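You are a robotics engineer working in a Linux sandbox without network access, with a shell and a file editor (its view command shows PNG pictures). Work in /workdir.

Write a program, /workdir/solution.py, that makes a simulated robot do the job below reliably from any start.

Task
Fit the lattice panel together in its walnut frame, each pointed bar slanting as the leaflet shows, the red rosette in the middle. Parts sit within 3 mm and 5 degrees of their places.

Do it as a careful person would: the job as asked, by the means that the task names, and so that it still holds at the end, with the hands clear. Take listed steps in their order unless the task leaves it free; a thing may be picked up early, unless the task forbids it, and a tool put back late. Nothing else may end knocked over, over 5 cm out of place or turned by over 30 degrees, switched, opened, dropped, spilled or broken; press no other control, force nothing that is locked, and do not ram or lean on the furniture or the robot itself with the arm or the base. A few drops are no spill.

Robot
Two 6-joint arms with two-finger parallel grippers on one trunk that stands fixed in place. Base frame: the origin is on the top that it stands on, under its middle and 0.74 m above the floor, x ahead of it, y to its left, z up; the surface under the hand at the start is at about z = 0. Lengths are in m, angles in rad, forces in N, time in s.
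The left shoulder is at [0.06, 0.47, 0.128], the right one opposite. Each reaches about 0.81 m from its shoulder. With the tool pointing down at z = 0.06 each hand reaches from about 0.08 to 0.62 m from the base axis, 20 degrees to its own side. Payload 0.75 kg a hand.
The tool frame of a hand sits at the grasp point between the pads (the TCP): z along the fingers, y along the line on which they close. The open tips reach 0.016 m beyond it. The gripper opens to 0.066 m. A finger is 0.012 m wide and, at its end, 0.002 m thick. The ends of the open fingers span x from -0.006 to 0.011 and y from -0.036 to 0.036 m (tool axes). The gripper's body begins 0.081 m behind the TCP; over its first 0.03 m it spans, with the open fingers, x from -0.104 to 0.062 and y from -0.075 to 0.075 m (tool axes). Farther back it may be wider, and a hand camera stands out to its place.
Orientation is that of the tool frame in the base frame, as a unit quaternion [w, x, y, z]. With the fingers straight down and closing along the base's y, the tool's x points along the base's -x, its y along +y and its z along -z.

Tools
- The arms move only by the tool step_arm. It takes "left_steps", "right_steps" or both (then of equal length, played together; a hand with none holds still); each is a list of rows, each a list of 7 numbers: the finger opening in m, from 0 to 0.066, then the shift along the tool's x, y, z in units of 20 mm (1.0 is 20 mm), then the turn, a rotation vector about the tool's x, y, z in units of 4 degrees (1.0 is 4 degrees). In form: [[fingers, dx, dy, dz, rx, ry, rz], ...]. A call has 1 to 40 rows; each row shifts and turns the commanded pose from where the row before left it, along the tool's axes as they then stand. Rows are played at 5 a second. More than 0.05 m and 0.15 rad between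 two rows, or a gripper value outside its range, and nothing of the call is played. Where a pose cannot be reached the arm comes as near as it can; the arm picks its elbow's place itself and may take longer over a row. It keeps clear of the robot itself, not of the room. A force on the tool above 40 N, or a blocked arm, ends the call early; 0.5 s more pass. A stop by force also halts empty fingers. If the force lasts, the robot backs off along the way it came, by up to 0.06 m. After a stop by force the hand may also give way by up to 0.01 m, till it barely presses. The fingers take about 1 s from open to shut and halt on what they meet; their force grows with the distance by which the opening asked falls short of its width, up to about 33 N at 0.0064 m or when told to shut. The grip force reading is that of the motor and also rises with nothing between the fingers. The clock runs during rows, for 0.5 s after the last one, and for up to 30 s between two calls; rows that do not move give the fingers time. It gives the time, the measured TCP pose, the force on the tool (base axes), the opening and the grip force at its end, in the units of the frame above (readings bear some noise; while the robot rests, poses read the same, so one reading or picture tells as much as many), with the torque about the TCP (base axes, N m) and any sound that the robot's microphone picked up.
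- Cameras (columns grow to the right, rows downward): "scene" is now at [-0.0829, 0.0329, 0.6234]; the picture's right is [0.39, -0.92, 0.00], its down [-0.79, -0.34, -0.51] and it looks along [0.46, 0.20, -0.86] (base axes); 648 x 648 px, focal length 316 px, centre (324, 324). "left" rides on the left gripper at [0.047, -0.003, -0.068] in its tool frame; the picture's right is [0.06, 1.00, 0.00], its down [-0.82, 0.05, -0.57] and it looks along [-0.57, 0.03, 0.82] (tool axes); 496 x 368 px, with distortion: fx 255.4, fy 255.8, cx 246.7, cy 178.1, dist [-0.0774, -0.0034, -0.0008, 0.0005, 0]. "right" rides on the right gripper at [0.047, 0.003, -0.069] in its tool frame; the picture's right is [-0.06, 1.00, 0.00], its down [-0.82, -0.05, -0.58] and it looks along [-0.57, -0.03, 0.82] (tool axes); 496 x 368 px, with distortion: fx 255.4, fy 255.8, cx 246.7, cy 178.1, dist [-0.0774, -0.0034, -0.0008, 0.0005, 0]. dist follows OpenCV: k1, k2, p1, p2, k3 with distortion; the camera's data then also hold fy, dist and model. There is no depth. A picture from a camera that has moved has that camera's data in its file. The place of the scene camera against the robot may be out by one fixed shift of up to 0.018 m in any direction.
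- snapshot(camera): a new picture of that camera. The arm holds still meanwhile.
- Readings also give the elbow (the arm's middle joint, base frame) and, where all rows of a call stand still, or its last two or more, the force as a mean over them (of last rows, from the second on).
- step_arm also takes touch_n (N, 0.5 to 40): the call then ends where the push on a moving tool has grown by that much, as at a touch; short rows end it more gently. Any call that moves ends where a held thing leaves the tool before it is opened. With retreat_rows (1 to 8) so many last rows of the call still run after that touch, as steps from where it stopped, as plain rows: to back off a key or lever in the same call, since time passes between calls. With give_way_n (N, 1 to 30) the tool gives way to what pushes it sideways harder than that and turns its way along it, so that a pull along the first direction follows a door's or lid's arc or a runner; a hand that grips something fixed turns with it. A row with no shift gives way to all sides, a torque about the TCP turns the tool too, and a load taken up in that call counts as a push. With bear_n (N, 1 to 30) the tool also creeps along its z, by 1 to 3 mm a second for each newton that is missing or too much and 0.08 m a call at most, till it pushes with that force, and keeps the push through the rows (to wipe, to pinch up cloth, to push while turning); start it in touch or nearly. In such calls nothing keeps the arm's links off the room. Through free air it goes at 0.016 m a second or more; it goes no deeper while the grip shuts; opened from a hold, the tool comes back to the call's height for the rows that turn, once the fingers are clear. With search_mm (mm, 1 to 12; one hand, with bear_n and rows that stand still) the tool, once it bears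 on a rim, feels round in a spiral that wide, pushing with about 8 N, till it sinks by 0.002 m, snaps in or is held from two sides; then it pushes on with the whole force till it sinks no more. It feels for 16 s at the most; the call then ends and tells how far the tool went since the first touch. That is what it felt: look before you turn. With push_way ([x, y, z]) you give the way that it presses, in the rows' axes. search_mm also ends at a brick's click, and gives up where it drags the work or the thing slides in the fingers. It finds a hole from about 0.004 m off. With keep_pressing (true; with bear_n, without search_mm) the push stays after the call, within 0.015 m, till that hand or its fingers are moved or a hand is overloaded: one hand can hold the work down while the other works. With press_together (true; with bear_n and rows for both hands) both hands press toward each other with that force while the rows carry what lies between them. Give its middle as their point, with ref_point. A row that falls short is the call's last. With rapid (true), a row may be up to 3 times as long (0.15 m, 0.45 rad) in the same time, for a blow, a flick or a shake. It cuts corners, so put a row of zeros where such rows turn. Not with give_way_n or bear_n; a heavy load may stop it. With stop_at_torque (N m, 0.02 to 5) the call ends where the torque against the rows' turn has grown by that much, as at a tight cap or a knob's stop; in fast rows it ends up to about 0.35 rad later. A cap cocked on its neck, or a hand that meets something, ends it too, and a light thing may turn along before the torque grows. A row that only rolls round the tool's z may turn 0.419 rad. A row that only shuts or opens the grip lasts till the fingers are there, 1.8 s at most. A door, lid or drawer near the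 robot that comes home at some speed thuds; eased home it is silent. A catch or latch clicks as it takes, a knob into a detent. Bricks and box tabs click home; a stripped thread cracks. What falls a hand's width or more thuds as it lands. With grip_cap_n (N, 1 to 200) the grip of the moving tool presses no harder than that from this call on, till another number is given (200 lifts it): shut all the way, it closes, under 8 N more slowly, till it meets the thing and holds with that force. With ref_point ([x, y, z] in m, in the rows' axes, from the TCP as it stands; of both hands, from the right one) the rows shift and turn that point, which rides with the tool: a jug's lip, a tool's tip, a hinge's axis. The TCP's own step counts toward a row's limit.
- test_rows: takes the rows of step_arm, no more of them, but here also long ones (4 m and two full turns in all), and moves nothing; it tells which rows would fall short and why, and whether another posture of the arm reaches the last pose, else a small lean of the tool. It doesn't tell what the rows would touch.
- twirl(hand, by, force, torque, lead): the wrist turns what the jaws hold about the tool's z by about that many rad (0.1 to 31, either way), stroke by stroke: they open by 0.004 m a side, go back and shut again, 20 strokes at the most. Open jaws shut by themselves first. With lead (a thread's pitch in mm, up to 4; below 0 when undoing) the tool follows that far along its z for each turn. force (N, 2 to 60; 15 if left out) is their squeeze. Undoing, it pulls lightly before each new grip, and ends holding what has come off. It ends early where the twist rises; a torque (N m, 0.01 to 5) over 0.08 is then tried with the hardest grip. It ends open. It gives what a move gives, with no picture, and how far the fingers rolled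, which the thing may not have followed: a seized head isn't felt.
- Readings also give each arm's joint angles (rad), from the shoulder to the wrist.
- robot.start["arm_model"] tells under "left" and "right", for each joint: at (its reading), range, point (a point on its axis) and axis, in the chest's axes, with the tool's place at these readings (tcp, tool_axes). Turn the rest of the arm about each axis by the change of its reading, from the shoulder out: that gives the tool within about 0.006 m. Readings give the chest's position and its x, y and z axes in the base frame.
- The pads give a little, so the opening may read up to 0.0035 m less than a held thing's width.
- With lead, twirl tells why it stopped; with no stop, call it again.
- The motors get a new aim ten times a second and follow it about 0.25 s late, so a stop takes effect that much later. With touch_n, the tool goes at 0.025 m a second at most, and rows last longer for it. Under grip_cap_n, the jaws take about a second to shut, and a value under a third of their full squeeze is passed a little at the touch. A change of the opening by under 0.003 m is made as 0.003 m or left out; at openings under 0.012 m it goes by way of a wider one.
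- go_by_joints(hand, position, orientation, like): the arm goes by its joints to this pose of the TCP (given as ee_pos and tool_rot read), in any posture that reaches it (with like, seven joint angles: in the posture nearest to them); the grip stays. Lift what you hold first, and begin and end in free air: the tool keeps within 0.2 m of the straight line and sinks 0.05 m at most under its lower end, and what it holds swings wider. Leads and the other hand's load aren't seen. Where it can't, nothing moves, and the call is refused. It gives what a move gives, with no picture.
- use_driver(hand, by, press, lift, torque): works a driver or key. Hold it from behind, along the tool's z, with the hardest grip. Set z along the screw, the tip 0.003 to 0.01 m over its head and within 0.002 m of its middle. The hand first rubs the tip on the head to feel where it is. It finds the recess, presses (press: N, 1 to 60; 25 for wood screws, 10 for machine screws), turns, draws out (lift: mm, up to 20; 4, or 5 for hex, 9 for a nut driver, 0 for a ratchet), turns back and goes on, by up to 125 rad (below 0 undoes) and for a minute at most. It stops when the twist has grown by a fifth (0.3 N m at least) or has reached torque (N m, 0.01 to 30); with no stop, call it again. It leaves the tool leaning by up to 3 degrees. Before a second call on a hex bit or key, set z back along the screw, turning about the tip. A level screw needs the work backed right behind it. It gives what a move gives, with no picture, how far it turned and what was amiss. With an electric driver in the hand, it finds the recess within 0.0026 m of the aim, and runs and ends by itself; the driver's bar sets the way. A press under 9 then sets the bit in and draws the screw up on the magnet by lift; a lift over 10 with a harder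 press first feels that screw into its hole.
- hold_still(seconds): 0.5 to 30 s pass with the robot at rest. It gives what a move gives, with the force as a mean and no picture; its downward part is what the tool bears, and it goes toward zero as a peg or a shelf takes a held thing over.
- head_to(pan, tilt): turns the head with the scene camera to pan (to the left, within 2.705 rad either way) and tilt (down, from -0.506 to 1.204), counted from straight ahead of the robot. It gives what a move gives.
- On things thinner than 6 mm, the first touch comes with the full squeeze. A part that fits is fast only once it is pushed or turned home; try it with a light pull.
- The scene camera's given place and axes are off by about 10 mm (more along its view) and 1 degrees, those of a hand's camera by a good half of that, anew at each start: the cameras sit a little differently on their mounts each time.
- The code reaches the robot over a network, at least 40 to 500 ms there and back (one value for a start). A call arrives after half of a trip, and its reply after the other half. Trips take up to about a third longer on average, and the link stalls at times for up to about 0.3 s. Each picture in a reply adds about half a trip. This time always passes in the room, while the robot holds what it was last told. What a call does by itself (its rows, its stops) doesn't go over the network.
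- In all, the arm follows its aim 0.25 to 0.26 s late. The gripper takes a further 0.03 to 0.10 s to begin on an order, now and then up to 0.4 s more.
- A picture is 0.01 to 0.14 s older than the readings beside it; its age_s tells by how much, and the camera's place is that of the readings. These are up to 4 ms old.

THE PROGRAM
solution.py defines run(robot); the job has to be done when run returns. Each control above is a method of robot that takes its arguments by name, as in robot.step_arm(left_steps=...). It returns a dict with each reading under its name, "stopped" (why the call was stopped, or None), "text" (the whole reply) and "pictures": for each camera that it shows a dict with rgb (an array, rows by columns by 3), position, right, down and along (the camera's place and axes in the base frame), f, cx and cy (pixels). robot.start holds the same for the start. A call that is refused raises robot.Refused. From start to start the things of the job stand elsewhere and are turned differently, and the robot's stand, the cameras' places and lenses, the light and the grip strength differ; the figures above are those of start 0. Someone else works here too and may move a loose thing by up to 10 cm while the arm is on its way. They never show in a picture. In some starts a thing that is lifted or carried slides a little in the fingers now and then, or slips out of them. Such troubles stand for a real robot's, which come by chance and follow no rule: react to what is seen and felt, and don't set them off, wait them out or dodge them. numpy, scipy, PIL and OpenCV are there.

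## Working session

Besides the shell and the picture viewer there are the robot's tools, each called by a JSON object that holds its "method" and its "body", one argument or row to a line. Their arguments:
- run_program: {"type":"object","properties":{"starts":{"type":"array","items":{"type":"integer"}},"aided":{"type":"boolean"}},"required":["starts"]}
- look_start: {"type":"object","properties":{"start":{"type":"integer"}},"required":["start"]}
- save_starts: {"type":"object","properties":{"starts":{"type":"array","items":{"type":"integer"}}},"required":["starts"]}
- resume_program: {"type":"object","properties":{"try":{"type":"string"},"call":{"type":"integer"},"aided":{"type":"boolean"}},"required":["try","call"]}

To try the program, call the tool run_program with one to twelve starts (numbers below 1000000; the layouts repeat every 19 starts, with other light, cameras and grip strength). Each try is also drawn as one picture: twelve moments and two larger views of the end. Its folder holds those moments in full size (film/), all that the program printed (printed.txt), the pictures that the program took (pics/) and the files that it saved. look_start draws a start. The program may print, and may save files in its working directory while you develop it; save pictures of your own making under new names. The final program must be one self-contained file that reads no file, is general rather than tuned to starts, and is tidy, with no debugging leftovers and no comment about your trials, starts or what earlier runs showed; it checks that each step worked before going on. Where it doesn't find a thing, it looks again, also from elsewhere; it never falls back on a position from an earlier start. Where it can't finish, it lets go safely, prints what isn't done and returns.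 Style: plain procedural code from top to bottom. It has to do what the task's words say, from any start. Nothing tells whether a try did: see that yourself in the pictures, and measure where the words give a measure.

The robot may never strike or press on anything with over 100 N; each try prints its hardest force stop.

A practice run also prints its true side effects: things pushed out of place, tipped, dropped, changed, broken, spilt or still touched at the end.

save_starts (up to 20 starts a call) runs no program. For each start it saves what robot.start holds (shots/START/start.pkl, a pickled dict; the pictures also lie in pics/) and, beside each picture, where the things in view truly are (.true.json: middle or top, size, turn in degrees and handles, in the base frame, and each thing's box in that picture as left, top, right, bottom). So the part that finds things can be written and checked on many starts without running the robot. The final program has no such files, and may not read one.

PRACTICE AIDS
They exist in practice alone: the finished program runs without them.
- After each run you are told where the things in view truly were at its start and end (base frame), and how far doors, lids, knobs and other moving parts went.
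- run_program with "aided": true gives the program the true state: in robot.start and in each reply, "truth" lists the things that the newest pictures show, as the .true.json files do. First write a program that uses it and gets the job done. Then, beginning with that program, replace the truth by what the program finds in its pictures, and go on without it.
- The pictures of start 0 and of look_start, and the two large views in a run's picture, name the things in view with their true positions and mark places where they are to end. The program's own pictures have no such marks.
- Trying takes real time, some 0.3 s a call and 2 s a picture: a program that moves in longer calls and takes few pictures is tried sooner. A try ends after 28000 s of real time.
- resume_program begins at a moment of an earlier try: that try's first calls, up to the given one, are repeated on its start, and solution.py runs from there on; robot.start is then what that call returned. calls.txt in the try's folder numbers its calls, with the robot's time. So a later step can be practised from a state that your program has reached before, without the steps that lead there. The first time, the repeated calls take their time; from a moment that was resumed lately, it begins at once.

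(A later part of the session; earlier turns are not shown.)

View /workdir/v/leaf.png

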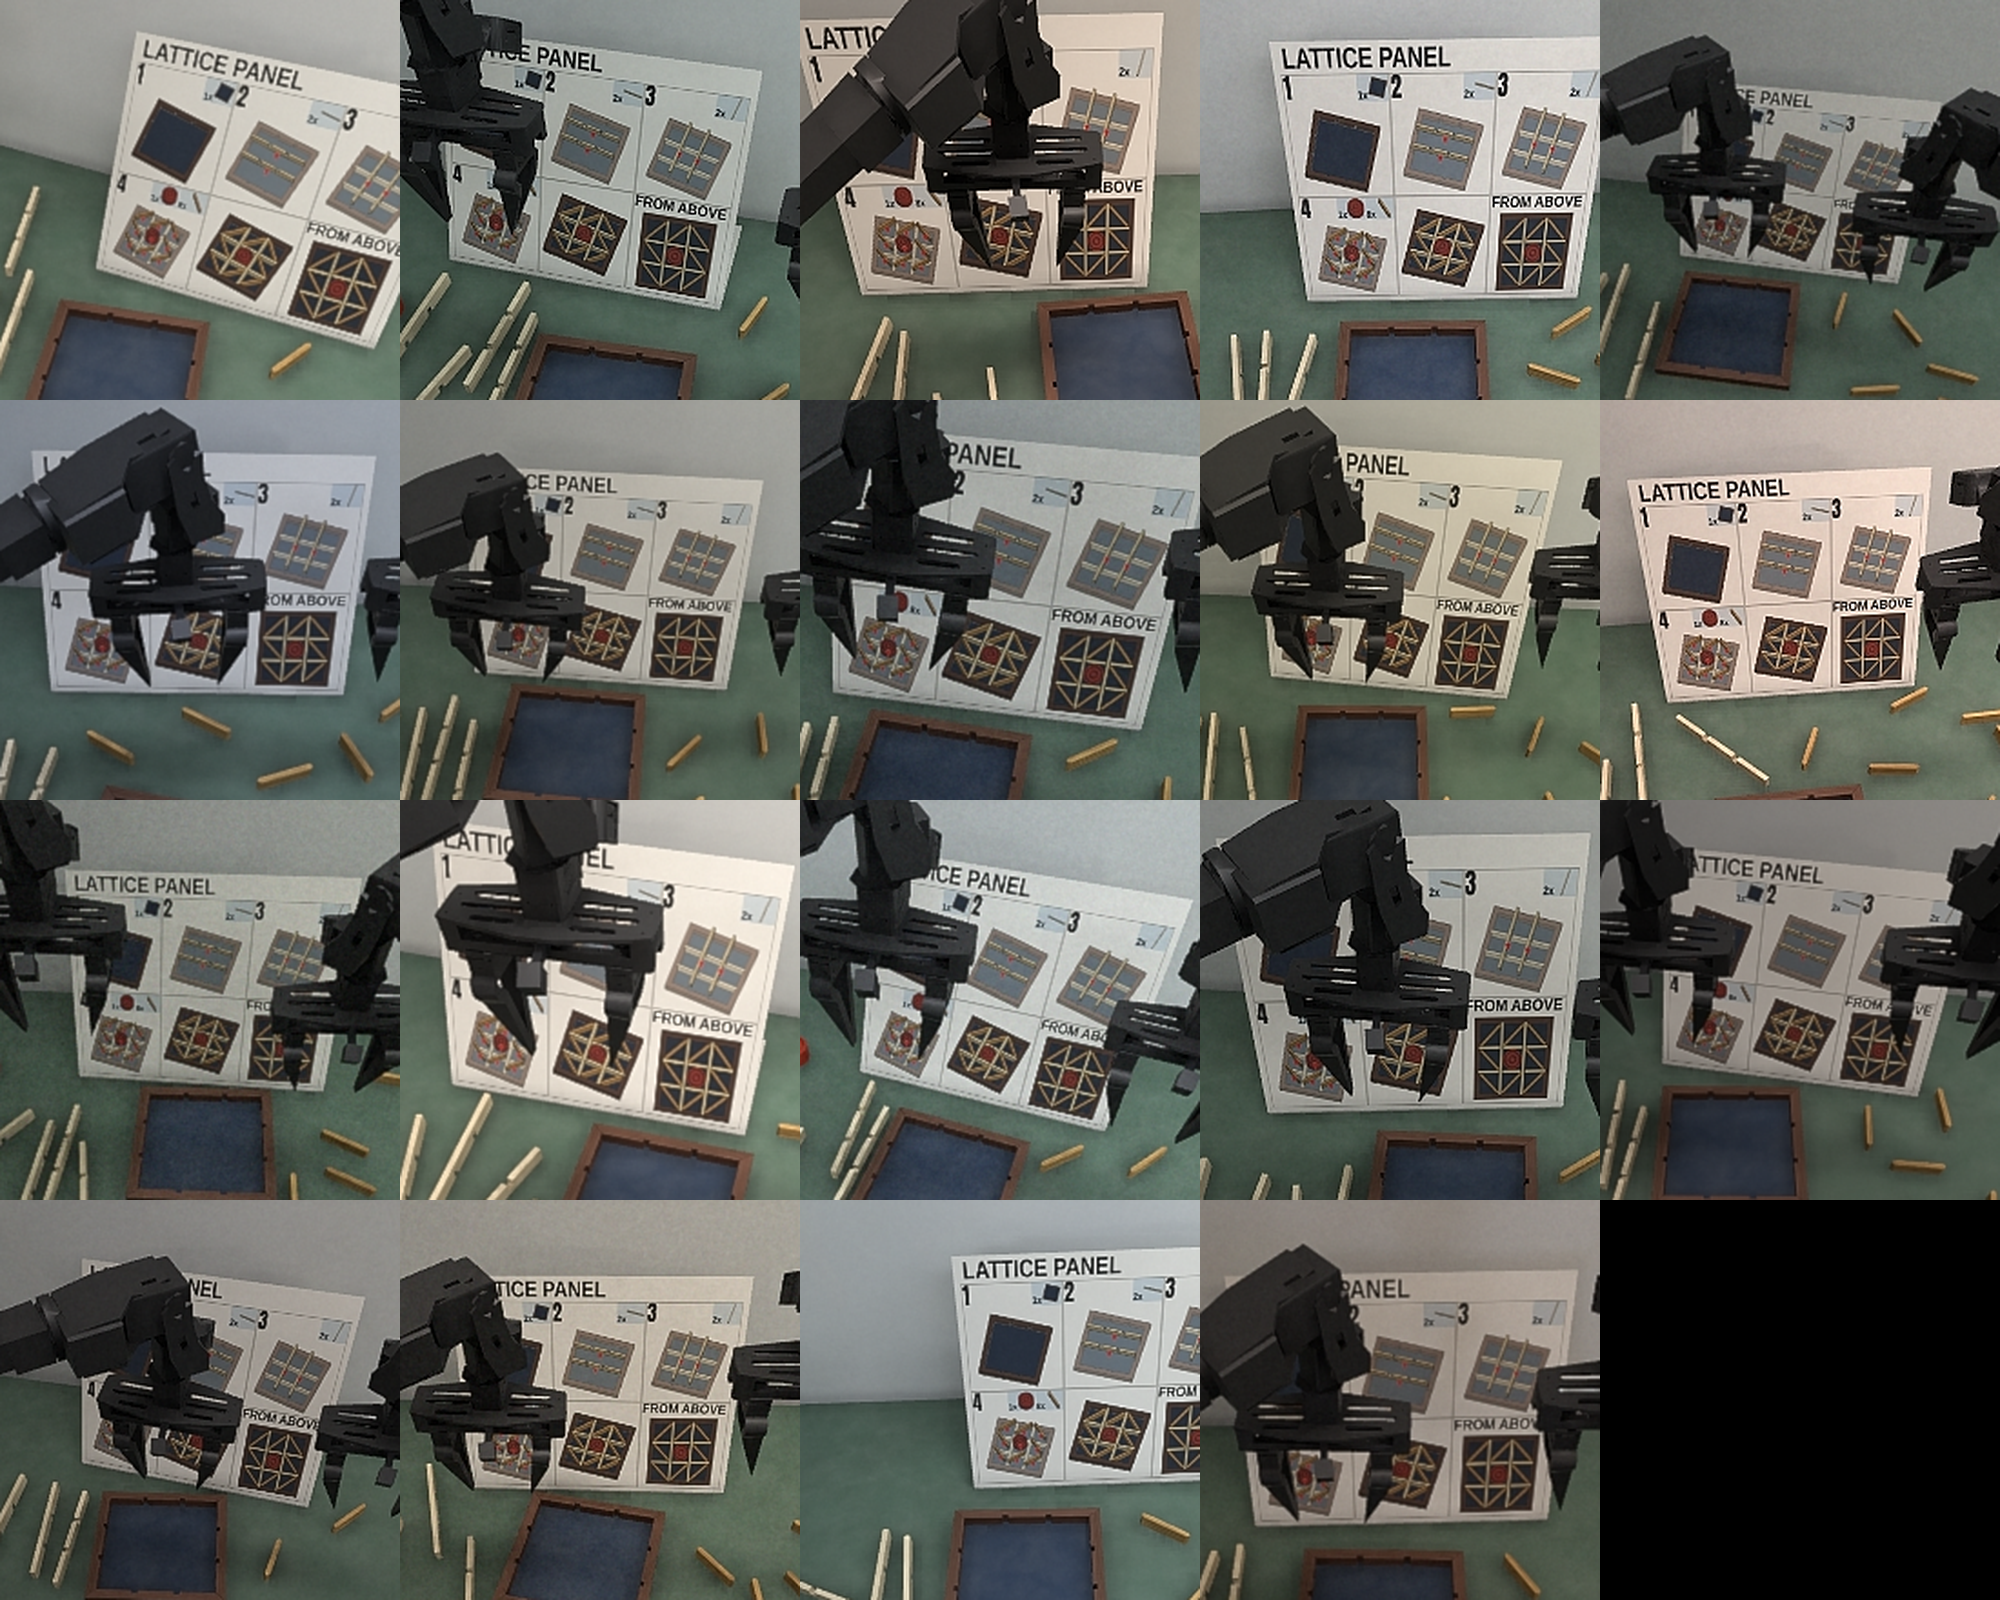

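{"method": "look_start", "body": {
  "start": 3
}}

```text
time: 0.0
left_ee_pos: [0.3958, 0.47, 0.2631]
left_tool_rot: [-0.01, 0.003, 1.0, 0.001]
left_wrist_force: [0.2, -0.4, 0.0]
left_ft_torque: [0.0, -0.01, -0.02]
left_gripper_width: 0.066
left_grasp_force: 0.0
left_joint angles: [0.0, -0.059, 0.0, 1.525, -0.002, 1.696, -0.005]
left_elbow: [0.1012, 0.4698, 0.4309]
right_ee_pos: [0.3138, -0.4468, 0.2698]
right_tool_rot: [-0.008, 0.0, 1.0, -0.002]
right_wrist_force: [-0.3, 0.1, -0.4]
right_ft_torque: [0.0, 0.03, 0.01]
right_gripper_width: 0.066
right_grasp_force: 0.0
right_joint angles: [0.093, -0.325, 0.0, 1.768, -0.002, 1.716, 0.091]
right_elbow: [0.0209, -0.474, 0.4312]
chest position: [-0.0002, -0.0, 0.128]
chest axes: [[1.0, 0.0, 0.0], [0.0, 1.0, 0.0], [0.0, 0.0, 1.0]]
head pan, tilt: [-0.052, 1.175]
pictures: runs/002_start3/pics/000_scene.png, runs/002_start3/pics/000_right.png, runs/002_start3/pics/000_left.png
```

View /workdir/runs/002_start3/pics/000_scene.png

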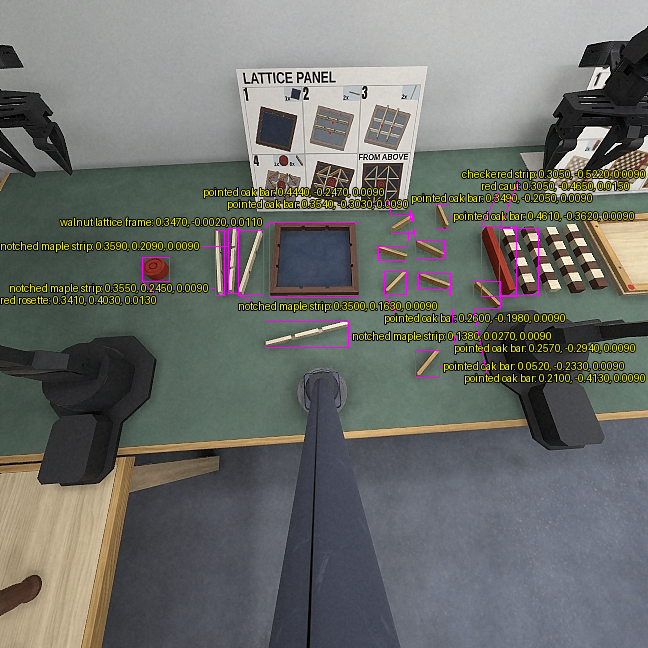

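```bash
cd /workdir; python3 - <<'E'
import json,pickle,numpy as np,cv2
from PIL import Image
W=Image.new('RGB',(5*400,4*400))
for i in range(19):
    d=pickle.load(open(f'/workdir/shots/{i}/start.pkl','rb'))
    p=d['pictures']['scene']
    th={}
    for c in ['scene','left','right']:
        for t in json.load(open(f'/workdir/shots/{i}/pics/000_{c}.true.json'))['things']:
            th[t['name']]=t
    c=th['leaflet']['centre'] if 'leaflet' in th else [0.6,{0:0.13,3:-0.05,17:-0.05}[i],0.133]
    v=np.array(c)+[-0.07,-0.135,-0.075]-p['position']
    u=p['cx']+p['f']*v@p['right']/(v@p['along']); w=p['cy']+p['f']*v@p['down']/(v@p['along'])
    im=Image.fromarray(p['rgb']).crop((int(u-45),int(w-45),int(u+45),int(w+45))).resize((400,400),Image.LANCZOS)
    W.paste(im,((i%5)*400,(i//5)*400))
W.save('v/leaf.png')
E
```

```text
(no output)
```

View /workdir/v/leaf.png

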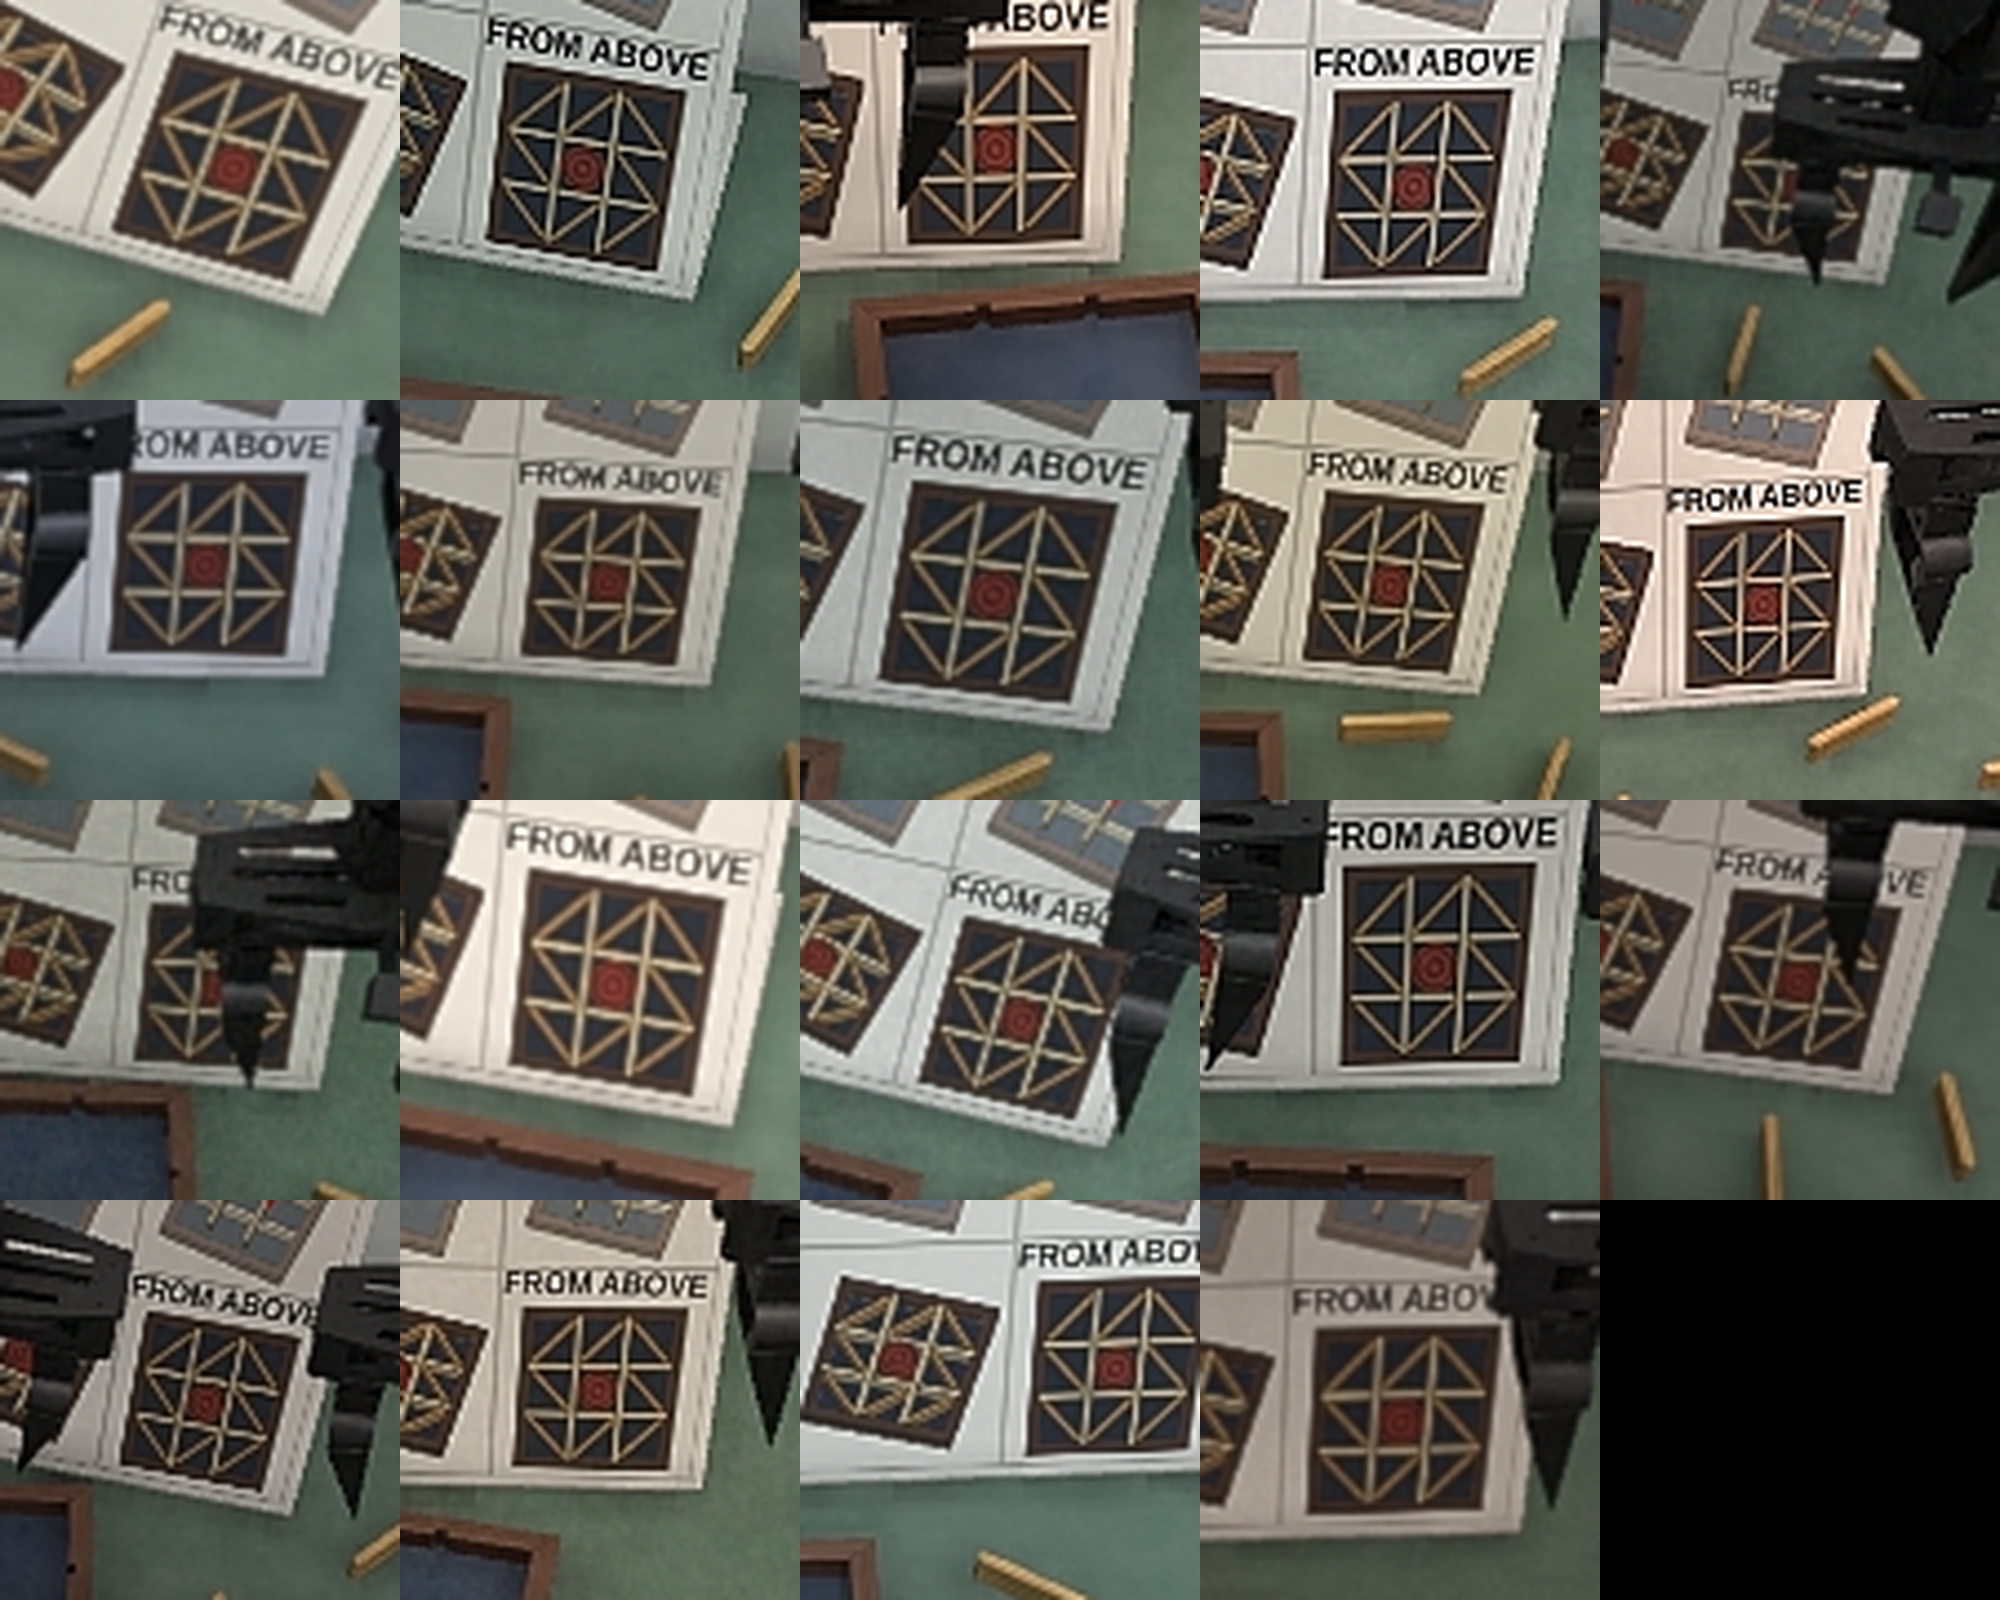

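```bash
cd /workdir; cat > solution.py <<'E'
import numpy as np, pickle, time, os
from scipy.spatial.transform import Rotation as Rot
np.set_printoptions(precision=4,suppress=True,linewidth=150)
def pose(r,h):
    q=r[h+'_tool_rot']; return np.array(r[h+'_ee_pos']),Rot.from_quat([q[1],q[2],q[3],q[0]]).as_matrix()
def down(yaw):
    return Rot.from_euler('z',yaw).as_matrix()@np.diag([-1.,1,-1])
def rows(p0,R0,p1,R1,g,step=0.03,turn=0.12):
    rv=Rot.from_matrix(R0.T@R1).as_rotvec()
    n=max(1,int(np.ceil(max(np.linalg.norm(p1-p0)/step,np.linalg.norm(rv)/turn))))
    out=[];R=R0
    for i in range(n):
        d=R.T@(p1-p0)/n
        out.append([g,*(d/0.02),*(rv/n/np.radians(4))])
        R=R@Rot.from_rotvec(rv/n).as_matrix()
    return [[float(x) for x in r] for r in out]
def run(robot):
    print(os.getcwd(),[m for m in dir(robot) if not m.startswith('_')])
    log=[robot.start]
    h='left'
    p,R=pose(robot.start,h)
    def go(p1,R1,g=0.066,**kw):
        nonlocal p,R
        t=time.time()
        r=robot.step_arm(left_steps=rows(p,R,np.array(p1),R1,g),**kw)
        p,R=np.array(p1),R1
        pm,Rm=pose(r,h)
        print('cmd',p,'err mm',(pm-p)*1000,'deg',np.degrees(Rot.from_matrix(Rm@R.T).as_rotvec()),r['stopped'],list(r['pictures']),r['time'],r[h+'_wrist_force'],round(time.time()-t,2))
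        log.append(r)
        return r
    def snap(c):
        t=time.time();r=robot.snapshot(camera=c);log.append(r);print('snap',list(r),round(time.time()-t,2));return r
    r=go(p,R);print(r['text'])
    go(p,R);go(p,R)
    go([0.347,0.0,0.15],down(0)); r=snap('left');print(r['text'])
    go([0.347,0.0,0.10],down(0)); snap('left')
    go([0.347,0.0,0.06],down(0)); snap('left')
    for i in range(6): go(p+[0.001,0,0],R)
    for i in range(6): go(p-[0.001,0,0],R)
    for i in range(6): go(p+[0,0.001,0],R)
    for i in range(6): go(p-[0,0.001,0],R)
    go([0.39,0.03,0.05],down(0)); snap('left')
    go([0.39,0.03,0.05],down(0),0.008); snap('left')
    go([0.347,0.0,0.06],down(-np.pi/2),0.0); snap('left')
    snap('scene')
    pickle.dump(log,open('log.pkl','wb'))
E
```

```text
(no output)
```

{"method": "run_program", "body": {
  "starts": [3],
  "aided": true
}}

```text
start 3: the program ran to its end; ended at 40 s after 40 calls; force stops 0; side effects: none; picture: runs/003_start3/film.png
truly, at the start (base frame, m): walnut lattice frame middle [0.347, -0.002, 0.011], turned -94.0 degrees; notched maple strip middle [0.359, 0.209, 0.009], turned 0.0 degrees; notched maple strip middle [0.355, 0.245, 0.009], turned 7.0 degrees; notched maple strip middle [0.138, 0.027, 0.009], turned -79.0 degrees; notched maple strip middle [0.35, 0.163, 0.009], turned -13.0 degrees; pointed oak bar middle [0.26, -0.198, 0.009], turned -47.0 degrees; pointed oak bar middle [0.052, -0.233, 0.009], turned -47.0 degrees; pointed oak bar middle [0.461, -0.362, 0.009], turned -174.0 degrees; pointed oak bar middle [0.354, -0.303, 0.009], turned -127.0 degrees; pointed oak bar middle [0.257, -0.294, 0.009], turned -119.0 degrees; pointed oak bar middle [0.349, -0.205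, 0.009], turned 64.0 degrees; pointed oak bar middle [0.444, -0.247, 0.009], turned 123.0 degrees; pointed oak bar middle [0.21, -0.413, 0.009], turned 30.0 degrees; red rosette middle [0.341, 0.403, 0.013], turned -39.0 degrees; red caul middle [0.305, -0.465, 0.015], turned -90.0 degrees; checkered strip middle [0.305, -0.522, 0.009], turned -90.0 degrees
truly, at the end (base frame, m): walnut lattice frame middle [0.347, -0.002, 0.011], turned -94.0 degrees; notched maple strip middle [0.359, 0.209, 0.009], turned 0.0 degrees; notched maple strip middle [0.355, 0.245, 0.009], turned 7.0 degrees; notched maple strip middle [0.138, 0.027, 0.009], turned -79.0 degrees; notched maple strip middle [0.35, 0.163, 0.009], turned -13.0 degrees; pointed oak bar middle [0.26, -0.198, 0.009], turned -47.0 degrees; pointed oak bar middle [0.052, -0.233, 0.009], turned -47.0 degrees; pointed oak bar middle [0.461, -0.362, 0.009], turned -174.0 degrees; pointed oak bar middle [0.354, -0.303, 0.009], turned -127.0 degrees; pointed oak bar middle [0.257, -0.294, 0.009], turned -119.0 degrees; pointed oak bar middle [0.349, -0.205, 0.009], turned 64.0 degrees; pointed oak bar middle [0.444, -0.247, 0.009], turned 123.0 degrees; pointed oak bar middle [0.21, -0.413, 0.009], turned 30.0 degrees; red rosette middle [0.341, 0.403, 0.013], turned -39.0 degrees; red caul middle [0.305, -0.465, 0.015], turned -90.0 degrees; leaflet middle [0.606, -0.063, 0.133], turned -93.0 degrees
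   1.1 -5.2] deg [ 1.0313 -0.3438 -0.1146] None [] 17.5 [-3.3, 5.1, 0.1] 0.94
cmd [0.35 0.   0.06] err mm [ 3.1  1.  -5.3] deg [ 0.9167 -0.3438 -0.1146] None [] 18.4 [0.1, 0.5, 1.5] 1.65
cmd [0.349 0.    0.06 ] err mm [ 3.8  1.3 -7.1] deg [ 1.0313 -0.3438 -0.1146] None [] 19.4 [3.2, -5.2, 1.2] 0.91
cmd [0.348 0.    0.06 ] err mm [ 4.6  1.6 -7.5] deg [ 1.0313 -0.3438 -0.1146] None [] 20.3 [4.4, -5.5, 0.8] 1.0
cmd [0.347 0.    0.06 ] err mm [ 5.   2.  -8.5] deg [ 1.2605 -0.3438 -0.1146] None [] 21.3 [5.0, -6.5, 0.8] 1.02
cmd [0.347 0.001 0.06 ] err mm [  4.7   1.9 -10.4] deg [ 1.2605 -0.2292 -0.1146] None [] 22.2 [5.9, -7.7, 1.8] 1.03
cmd [0.347 0.002 0.06 ] err mm [  3.7   2.2 -13.6] deg [ 1.6042  0.     -0.1146] None [] 23.1 [5.7, -9.9, 0.5] 1.06
cmd [0.347 0.003 0.06 ] err mm [  3.6   1.5 -14. ] deg [ 1.6042  0.     -0.1146] None [] 24.0 [6.1, -10.3, -1.0] 1.57
cmd [0.347 0.004 0.06 ] err mm [  2.5   2.1 -17.8] deg [ 1.9479  0.2292 -0.1146] None [] 25.0 [8.4, -11.8, -1.3] 1.01
cmd [0.347 0.005 0.06 ] err mm [  2.3   1.5 -16.9] deg [ 1.9479  0.2292 -0.1146] None [] 25.9 [7.8, -12.4, -0.9] 1.01
cmd [0.347 0.006 0.06 ] err mm [  1.7   1.6 -17.9] deg [ 1.9479  0.2292 -0.1146] None [] 26.8 [7.6, -11.3, -0.6] 1.06
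cmd [0.347 0.005 0.06 ] err mm [  1.7   2.6 -17.8] deg [ 1.9479  0.2292 -0.1146] None [] 27.8 [2.9, -4.4, -2.3] 1.01
cmd [0.347 0.004 0.06 ] err mm [  1.5   4.  -17.4] deg [ 1.9479  0.3437 -0.1146] None [] 28.7 [-1.3, 2.8, -2.6] 0.9
cmd [0.347 0.003 0.06 ] err mm [  1.9   4.6 -15.7] deg [ 1.8333  0.2292 -0.1146] None [] 29.6 [-1.8, 3.4, -1.6] 1.54
cmd [0.347 0.002 0.06 ] err mm [  2.5   4.2 -13.5] deg [ 1.7187  0.1146 -0.1146] None [] 30.6 [-1.9, 4.4, -1.4] 1.0
cmd [0.347 0.001 0.06 ] err mm [  3.4   4.2 -11.1] deg [ 1.375  -0.1146 -0.1146] None [] 31.5 [-4.6, 6.7, -1.4] 0.96
cmd [0.347 0.    0.06 ] err mm [ 3.9  4.  -8.7] deg [ 1.2605 -0.2292 -0.1146] None [] 32.4 [-3.7, 9.0, -1.5] 0.93
cmd [0.39 0.03 0.05] err mm [ 4.3  1.4 -2.9] deg [ 0.5729 -0.5729  0.4584] None [] 33.5 [0.1, -0.1, 1.6] 1.29
snap ['stopped', 'text', 'taken', 'truth', 'pictures'] 1.01
cmd [0.39 0.03 0.05] err mm [ 4.2  2.  -4.5] deg [ 0.8021 -0.4584  0.4584] None [] 35.6 [0.2, -0.5, 1.1] 2.19
snap ['stopped', 'text', 'taken', 'truth', 'pictures'] 1.03
cmd [0.347 0.    0.06 ] err mm [ 3.6  4.2 -9.8] deg [ 1.3776 -0.4052  0.8104] None [] 39.5 [-5.4, 7.5, -2.1] 3.84
snap ['stopped', 'text', 'taken', 'truth', 'pictures'] 1.47
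snap ['stopped', 'text', 'taken', 'truth', 'pictures'] 1.22
```

```bash
cd /workdir/runs/003_start3; ls . pics film; cat printed.txt; cat calls.txt | head -20
```

```text
.:
calls.txt
film
film.png
log.pkl
pics
printed.txt
solution.py

film:
00_0s.png
01_7s.png
02_12s.png
03_12s.png
04_18s.png
05_23s.png
06_29s.png
07_34s.png
08_39s.png
09_39s.png
10_40s.png
11_40s.png

pics:
000_left.json
000_left.png
000_right.json
000_right.png
000_scene.json
000_scene.png
006_left.json
006_left.png
008_left.json
008_left.png
010_left.json
010_left.png
040_left.json
040_left.png
043_left.json
043_left.png
046_left.json
046_left.png
047_scene.json
047_scene.png
/workdir/runs/003_start3 ['Refused', 'start']
cmd [0.3958 0.47   0.2631] err mm [-0.1  0.   0. ] deg [0. 0. 0.] None [] 0.8 [0.1, 0.0, 0.2] 0.96
time: 0.8
left_ee_pos: [0.3957, 0.47, 0.2631]
left_tool_rot: [-0.01, 0.003, 1.0, 0.001]
left_wrist_force: [0.1, 0.0, 0.2]
left_mean force: [0.0, -0.17, -0.14]
left_ft_torque: [0.0, -0.08, 0.02]
left_gripper_width: 0.066
left_grasp_force: 0.1
left_joint angles: [0.0, -0.059, 0.0, 1.525, -0.002, 1.696, -0.005]
left_elbow: [0.1012, 0.4698, 0.4309]
right_ee_pos: [0.314, -0.447, 0.2697]
right_tool_rot: [-0.008, 0.0, 1.0, -0.002]
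right_wrist_force: [0.8, -0.1, 1.4]
right_mean force: [0.69, -0.61, 1.04]
right_ft_torque: [0.01, 0.08, 0.02]
right_gripper_width: 0.066
right_grasp_force: 0.1
right_joint angles: [0.093, -0.325, 0.0, 1.768, -0.002, 1.714, 0.091]
right_elbow: [0.0209, -0.474, 0.4312]
left joints allow a turn about the tool's z of: [2.967, -2.967]
chest position: [-0.0002, -0.0, 0.128]
chest axes: [[1.0, 0.0, 0.0], [0.0, 1.0, 0.0], [0.0, 0.0, 1.0]]
head pan, tilt: [-0.052, 1.175]
cmd [0.3958 0.47   0.2631] err mm [-0.1  0.   0. ] deg [0. 0. 0.] None [] 1.8 [-0.3, -0.1, -0.8] 0.85
cmd [0.3958 0.47   0.2631] err mm [-0.1  0.   0. ] deg [0. 0. 0.] None [] 2.7 [0.1, -0.7, 0.9] 0.73
cmd [0.347 0.    0.15 ] err mm [ 1.5  2.9 -4.7] deg [ 1.0313 -0.3438 -0.3438] None [] 6.8 [-6.1, 11.1, -3.0] 5.0
snap ['stopped', 'text', 'taken', 'truth', 'pictures'] 1.61
taken
cmd [0.347 0.    0.1  ] err mm [ 3.   0.3 -8.2] deg [ 1.2605 -0.2292 -0.3438] None [] 8.3 [5.2, -7.6, 2.1] 1.19
snap ['stopped', 'text', 'taken', 'truth', 'pictures'] 0.95
cmd [0.347 0.    0.06 ] err mm [ 3.5 -0.8 -1.5] deg [ 0.4584 -0.5729 -0.3438] None [] 9.8 [-0.6, -1.1, 2.5] 1.36
snap ['stopped', 'text', 'taken', 'truth', 'pictures'] 0.98
cmd [0.348 0.    0.06 ] err mm [ 2.4 -0.3 -3.6] deg [ 0.5729 -0.5729 -0.3438] None [] 11.0 [-3.7, 4.9, 2.0] 1.09
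cmd [0.349 0.    0.06 ] err mm [ 1.6 -0.4 -4.2] deg [ 0.6875 -0.4584 -0.3438] None [] 11.9 [-4.3, 6.6, 0.5] 1.1
cmd [0.35 0.   0.06] err mm [ 0.6  0.6 -5.4] deg [ 0.9167 -0.4584 -0.3438] None [] 12.9 [-5.9, 9.6, -0.6] 1.41
cmd [0.351 0.    0.06 ] err mm [ 0.6  1.  -5.7] deg [ 1.0313 -0.3438 -0.2292] None [] 13.8 [-6.5, 10.3, -0.6] 0.87
cmd [0.352 0.    0.06 ] err mm [-0.3  0.9 -5.6] deg [ 1.0313 -0.3438 -0.2292] None [] 14.7 [-7.2, 10.5, -1.2] 0.94
cmd [0.353 0.    0.06 ] err mm [-0.2  1.2 -5.1] deg [ 1.0313 -0.3438 -0.1146] None [] 15.7 [-7.3, 10.6, -1.0] 0.94
cmd [0.352 0.    0.06 ] err mm [ 0.9  1.1 -5.1] deg [ 1.0313 -0.3438 -0.1146] None [] 16.6 [-1.3, 2.4, 1.0] 0.78
cmd [0.351 0.    0.06 ] err mm [ 2.   1.1 -5.2] deg [ 1.0313 -0.3438 -0.1146] None [] 17.5 [-3.3, 5.1, 0.1] 0.94
cmd [0.35 0.   0.06] err mm [ 3.1  1.  -5.3] deg [ 0.9167 -0.3438 -0.1146] None [] 18.4 [0.1, 0.5, 1.5] 1.65
cmd [0.349 0.    0.06 ] err mm [ 3.8  1.3 -7.1] deg [ 1.0313 -0.3438 -0.1146] None [] 19.4 [3.2, -5.2, 1.2] 0.91
cmd [0.348 0.    0.06 ] err mm [ 4.6  1.6 -7.5] deg [ 1.0313 -0.3438 -0.1146] None [] 20.3 [4.4, -5.5, 0.8] 1.0
cmd [0.347 0.    0.06 ] err mm [ 5.   2.  -8.5] deg [ 1.2605 -0.3438 -0.1146] None [] 21.3 [5.0, -6.5, 0.8] 1.02
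cmd [0.347 0.001 0.06 ] err mm [  4.7   1.9 -10.4] deg [ 1.2605 -0.2292 -0.1146] None [] 22.2 [5.9, -7.7, 1.8] 1.03
cmd [0.347 0.002 0.06 ] err mm [  3.7   2.2 -13.6] deg [ 1.6042  0.     -0.1146] None [] 23.1 [5.7, -9.9, 0.5] 1.06
cmd [0.347 0.003 0.06 ] err mm [  3.6   1.5 -14. ] deg [ 1.6042  0.     -0.1146] None [] 24.0 [6.1, -10.3, -1.0] 1.57
cmd [0.347 0.004 0.06 ] err mm [  2.5   2.1 -17.8] deg [ 1.9479  0.2292 -0.1146] None [] 25.0 [8.4, -11.8, -1.3] 1.01
cmd [0.347 0.005 0.06 ] err mm [  2.3   1.5 -16.9] deg [ 1.9479  0.2292 -0.1146] None [] 25.9 [7.8, -12.4, -0.9] 1.01
cmd [0.347 0.006 0.06 ] err mm [  1.7   1.6 -17.9] deg [ 1.9479  0.2292 -0.1146] None [] 26.8 [7.6, -11.3, -0.6] 1.06
cmd [0.347 0.005 0.06 ] err mm [  1.7   2.6 -17.8] deg [ 1.9479  0.2292 -0.1146] None [] 27.8 [2.9, -4.4, -2.3] 1.01
cmd [0.347 0.004 0.06 ] err mm [  1.5   4.  -17.4] deg [ 1.9479  0.3437 -0.1146] None [] 28.7 [-1.3, 2.8, -2.6] 0.9
cmd [0.347 0.003 0.06 ] err mm [  1.9   4.6 -15.7] deg [ 1.8333  0.2292 -0.1146] None [] 29.6 [-1.8, 3.4, -1.6] 1.54
cmd [0.347 0.002 0.06 ] err mm [  2.5   4.2 -13.5] deg [ 1.7187  0.1146 -0.1146] None [] 30.6 [-1.9, 4.4, -1.4] 1.0
cmd [0.347 0.001 0.06 ] err mm [  3.4   4.2 -11.1] deg [ 1.375  -0.1146 -0.1146] None [] 31.5 [-4.6, 6.7, -1.4] 0.96
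cmd [0.347 0.    0.06 ] err mm [ 3.9  4.  -8.7] deg [ 1.2605 -0.2292 -0.1146] None [] 32.4 [-3.7, 9.0, -1.5] 0.93
cmd [0.39 0.03 0.05] err mm [ 4.3  1.4 -2.9] deg [ 0.5729 -0.5729  0.4584] None [] 33.5 [0.1, -0.1, 1.6] 1.29
snap ['stopped', 'text', 'taken', 'truth', 'pictures'] 1.01
cmd [0.39 0.03 0.05] err mm [ 4.2  2.  -4.5] deg [ 0.8021 -0.4584  0.4584] None [] 35.6 [0.2, -0.5, 1.1] 2.19
snap ['stopped', 'text', 'taken', 'truth', 'pictures'] 1.03
cmd [0.347 0.    0.06 ] err mm [ 3.6  4.2 -9.8] deg [ 1.3776 -0.4052  0.8104] None [] 39.5 [-5.4, 7.5, -2.1] 3.84
snap ['stopped', 'text', 'taken', 'truth', 'pictures'] 1.47
snap ['stopped', 'text', 'taken', 'truth', 'pictures'] 1.22
1 0.8 s step_arm
2 1.8 s step_arm
3 2.7 s step_arm
4 6.8 s step_arm
5 7.1 s snapshot
6 8.3 s step_arm
7 8.5 s snapshot
8 9.8 s step_arm
9 10.0 s snapshot
10 11.0 s step_arm
11 11.9 s step_arm
12 12.9 s step_arm
13 13.8 s step_arm
14 14.7 s step_arm
15 15.7 s step_arm
16 16.6 s step_arm
17 17.5 s step_arm
18 18.4 s step_arm
19 19.4 s step_arm
20 20.3 s step_arm
```

View /workdir/runs/003_start3/film.png

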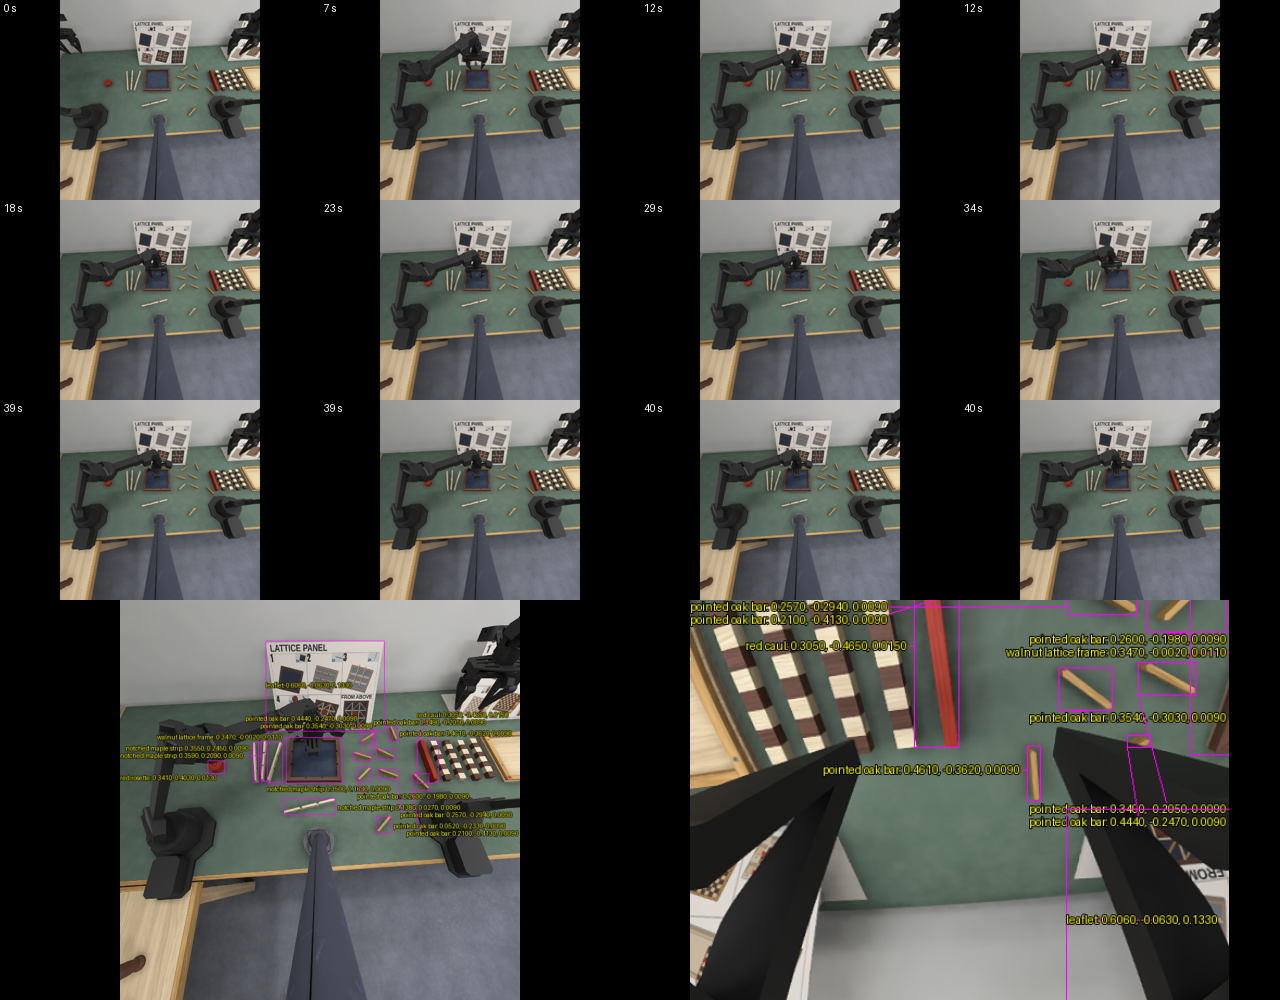

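```bash
cd /workdir; cat > mont.py <<'E'
import sys
from PIL import Image, ImageDraw
out=sys.argv[1]; cols=int(sys.argv[2]); s=float(sys.argv[3]); fs=sys.argv[4:]
ims=[Image.open(f).convert('RGB') for f in fs]
w=int(max(i.width for i in ims)*s);h=int(max(i.height for i in ims)*s)
W=Image.new('RGB',(w*cols,h*((len(ims)+cols-1)//cols)))
for k,(im,f) in enumerate(zip(ims,fs)):
    im=im.resize((int(im.width*s),int(im.height*s)),Image.LANCZOS)
    ImageDraw.Draw(im).text((3,3),f.split('/')[-1],fill=(255,255,0))
    W.paste(im,((k%cols)*w,(k//cols)*h))
W.save(out)
E
P=runs/003_start3/pics; python3 mont.py v/a.png 2 2 $P/006_left.png $P/008_left.png $P/010_left.png $P/040_left.png $P/043_left.png $P/046_left.png
```

```text
(no output)
```

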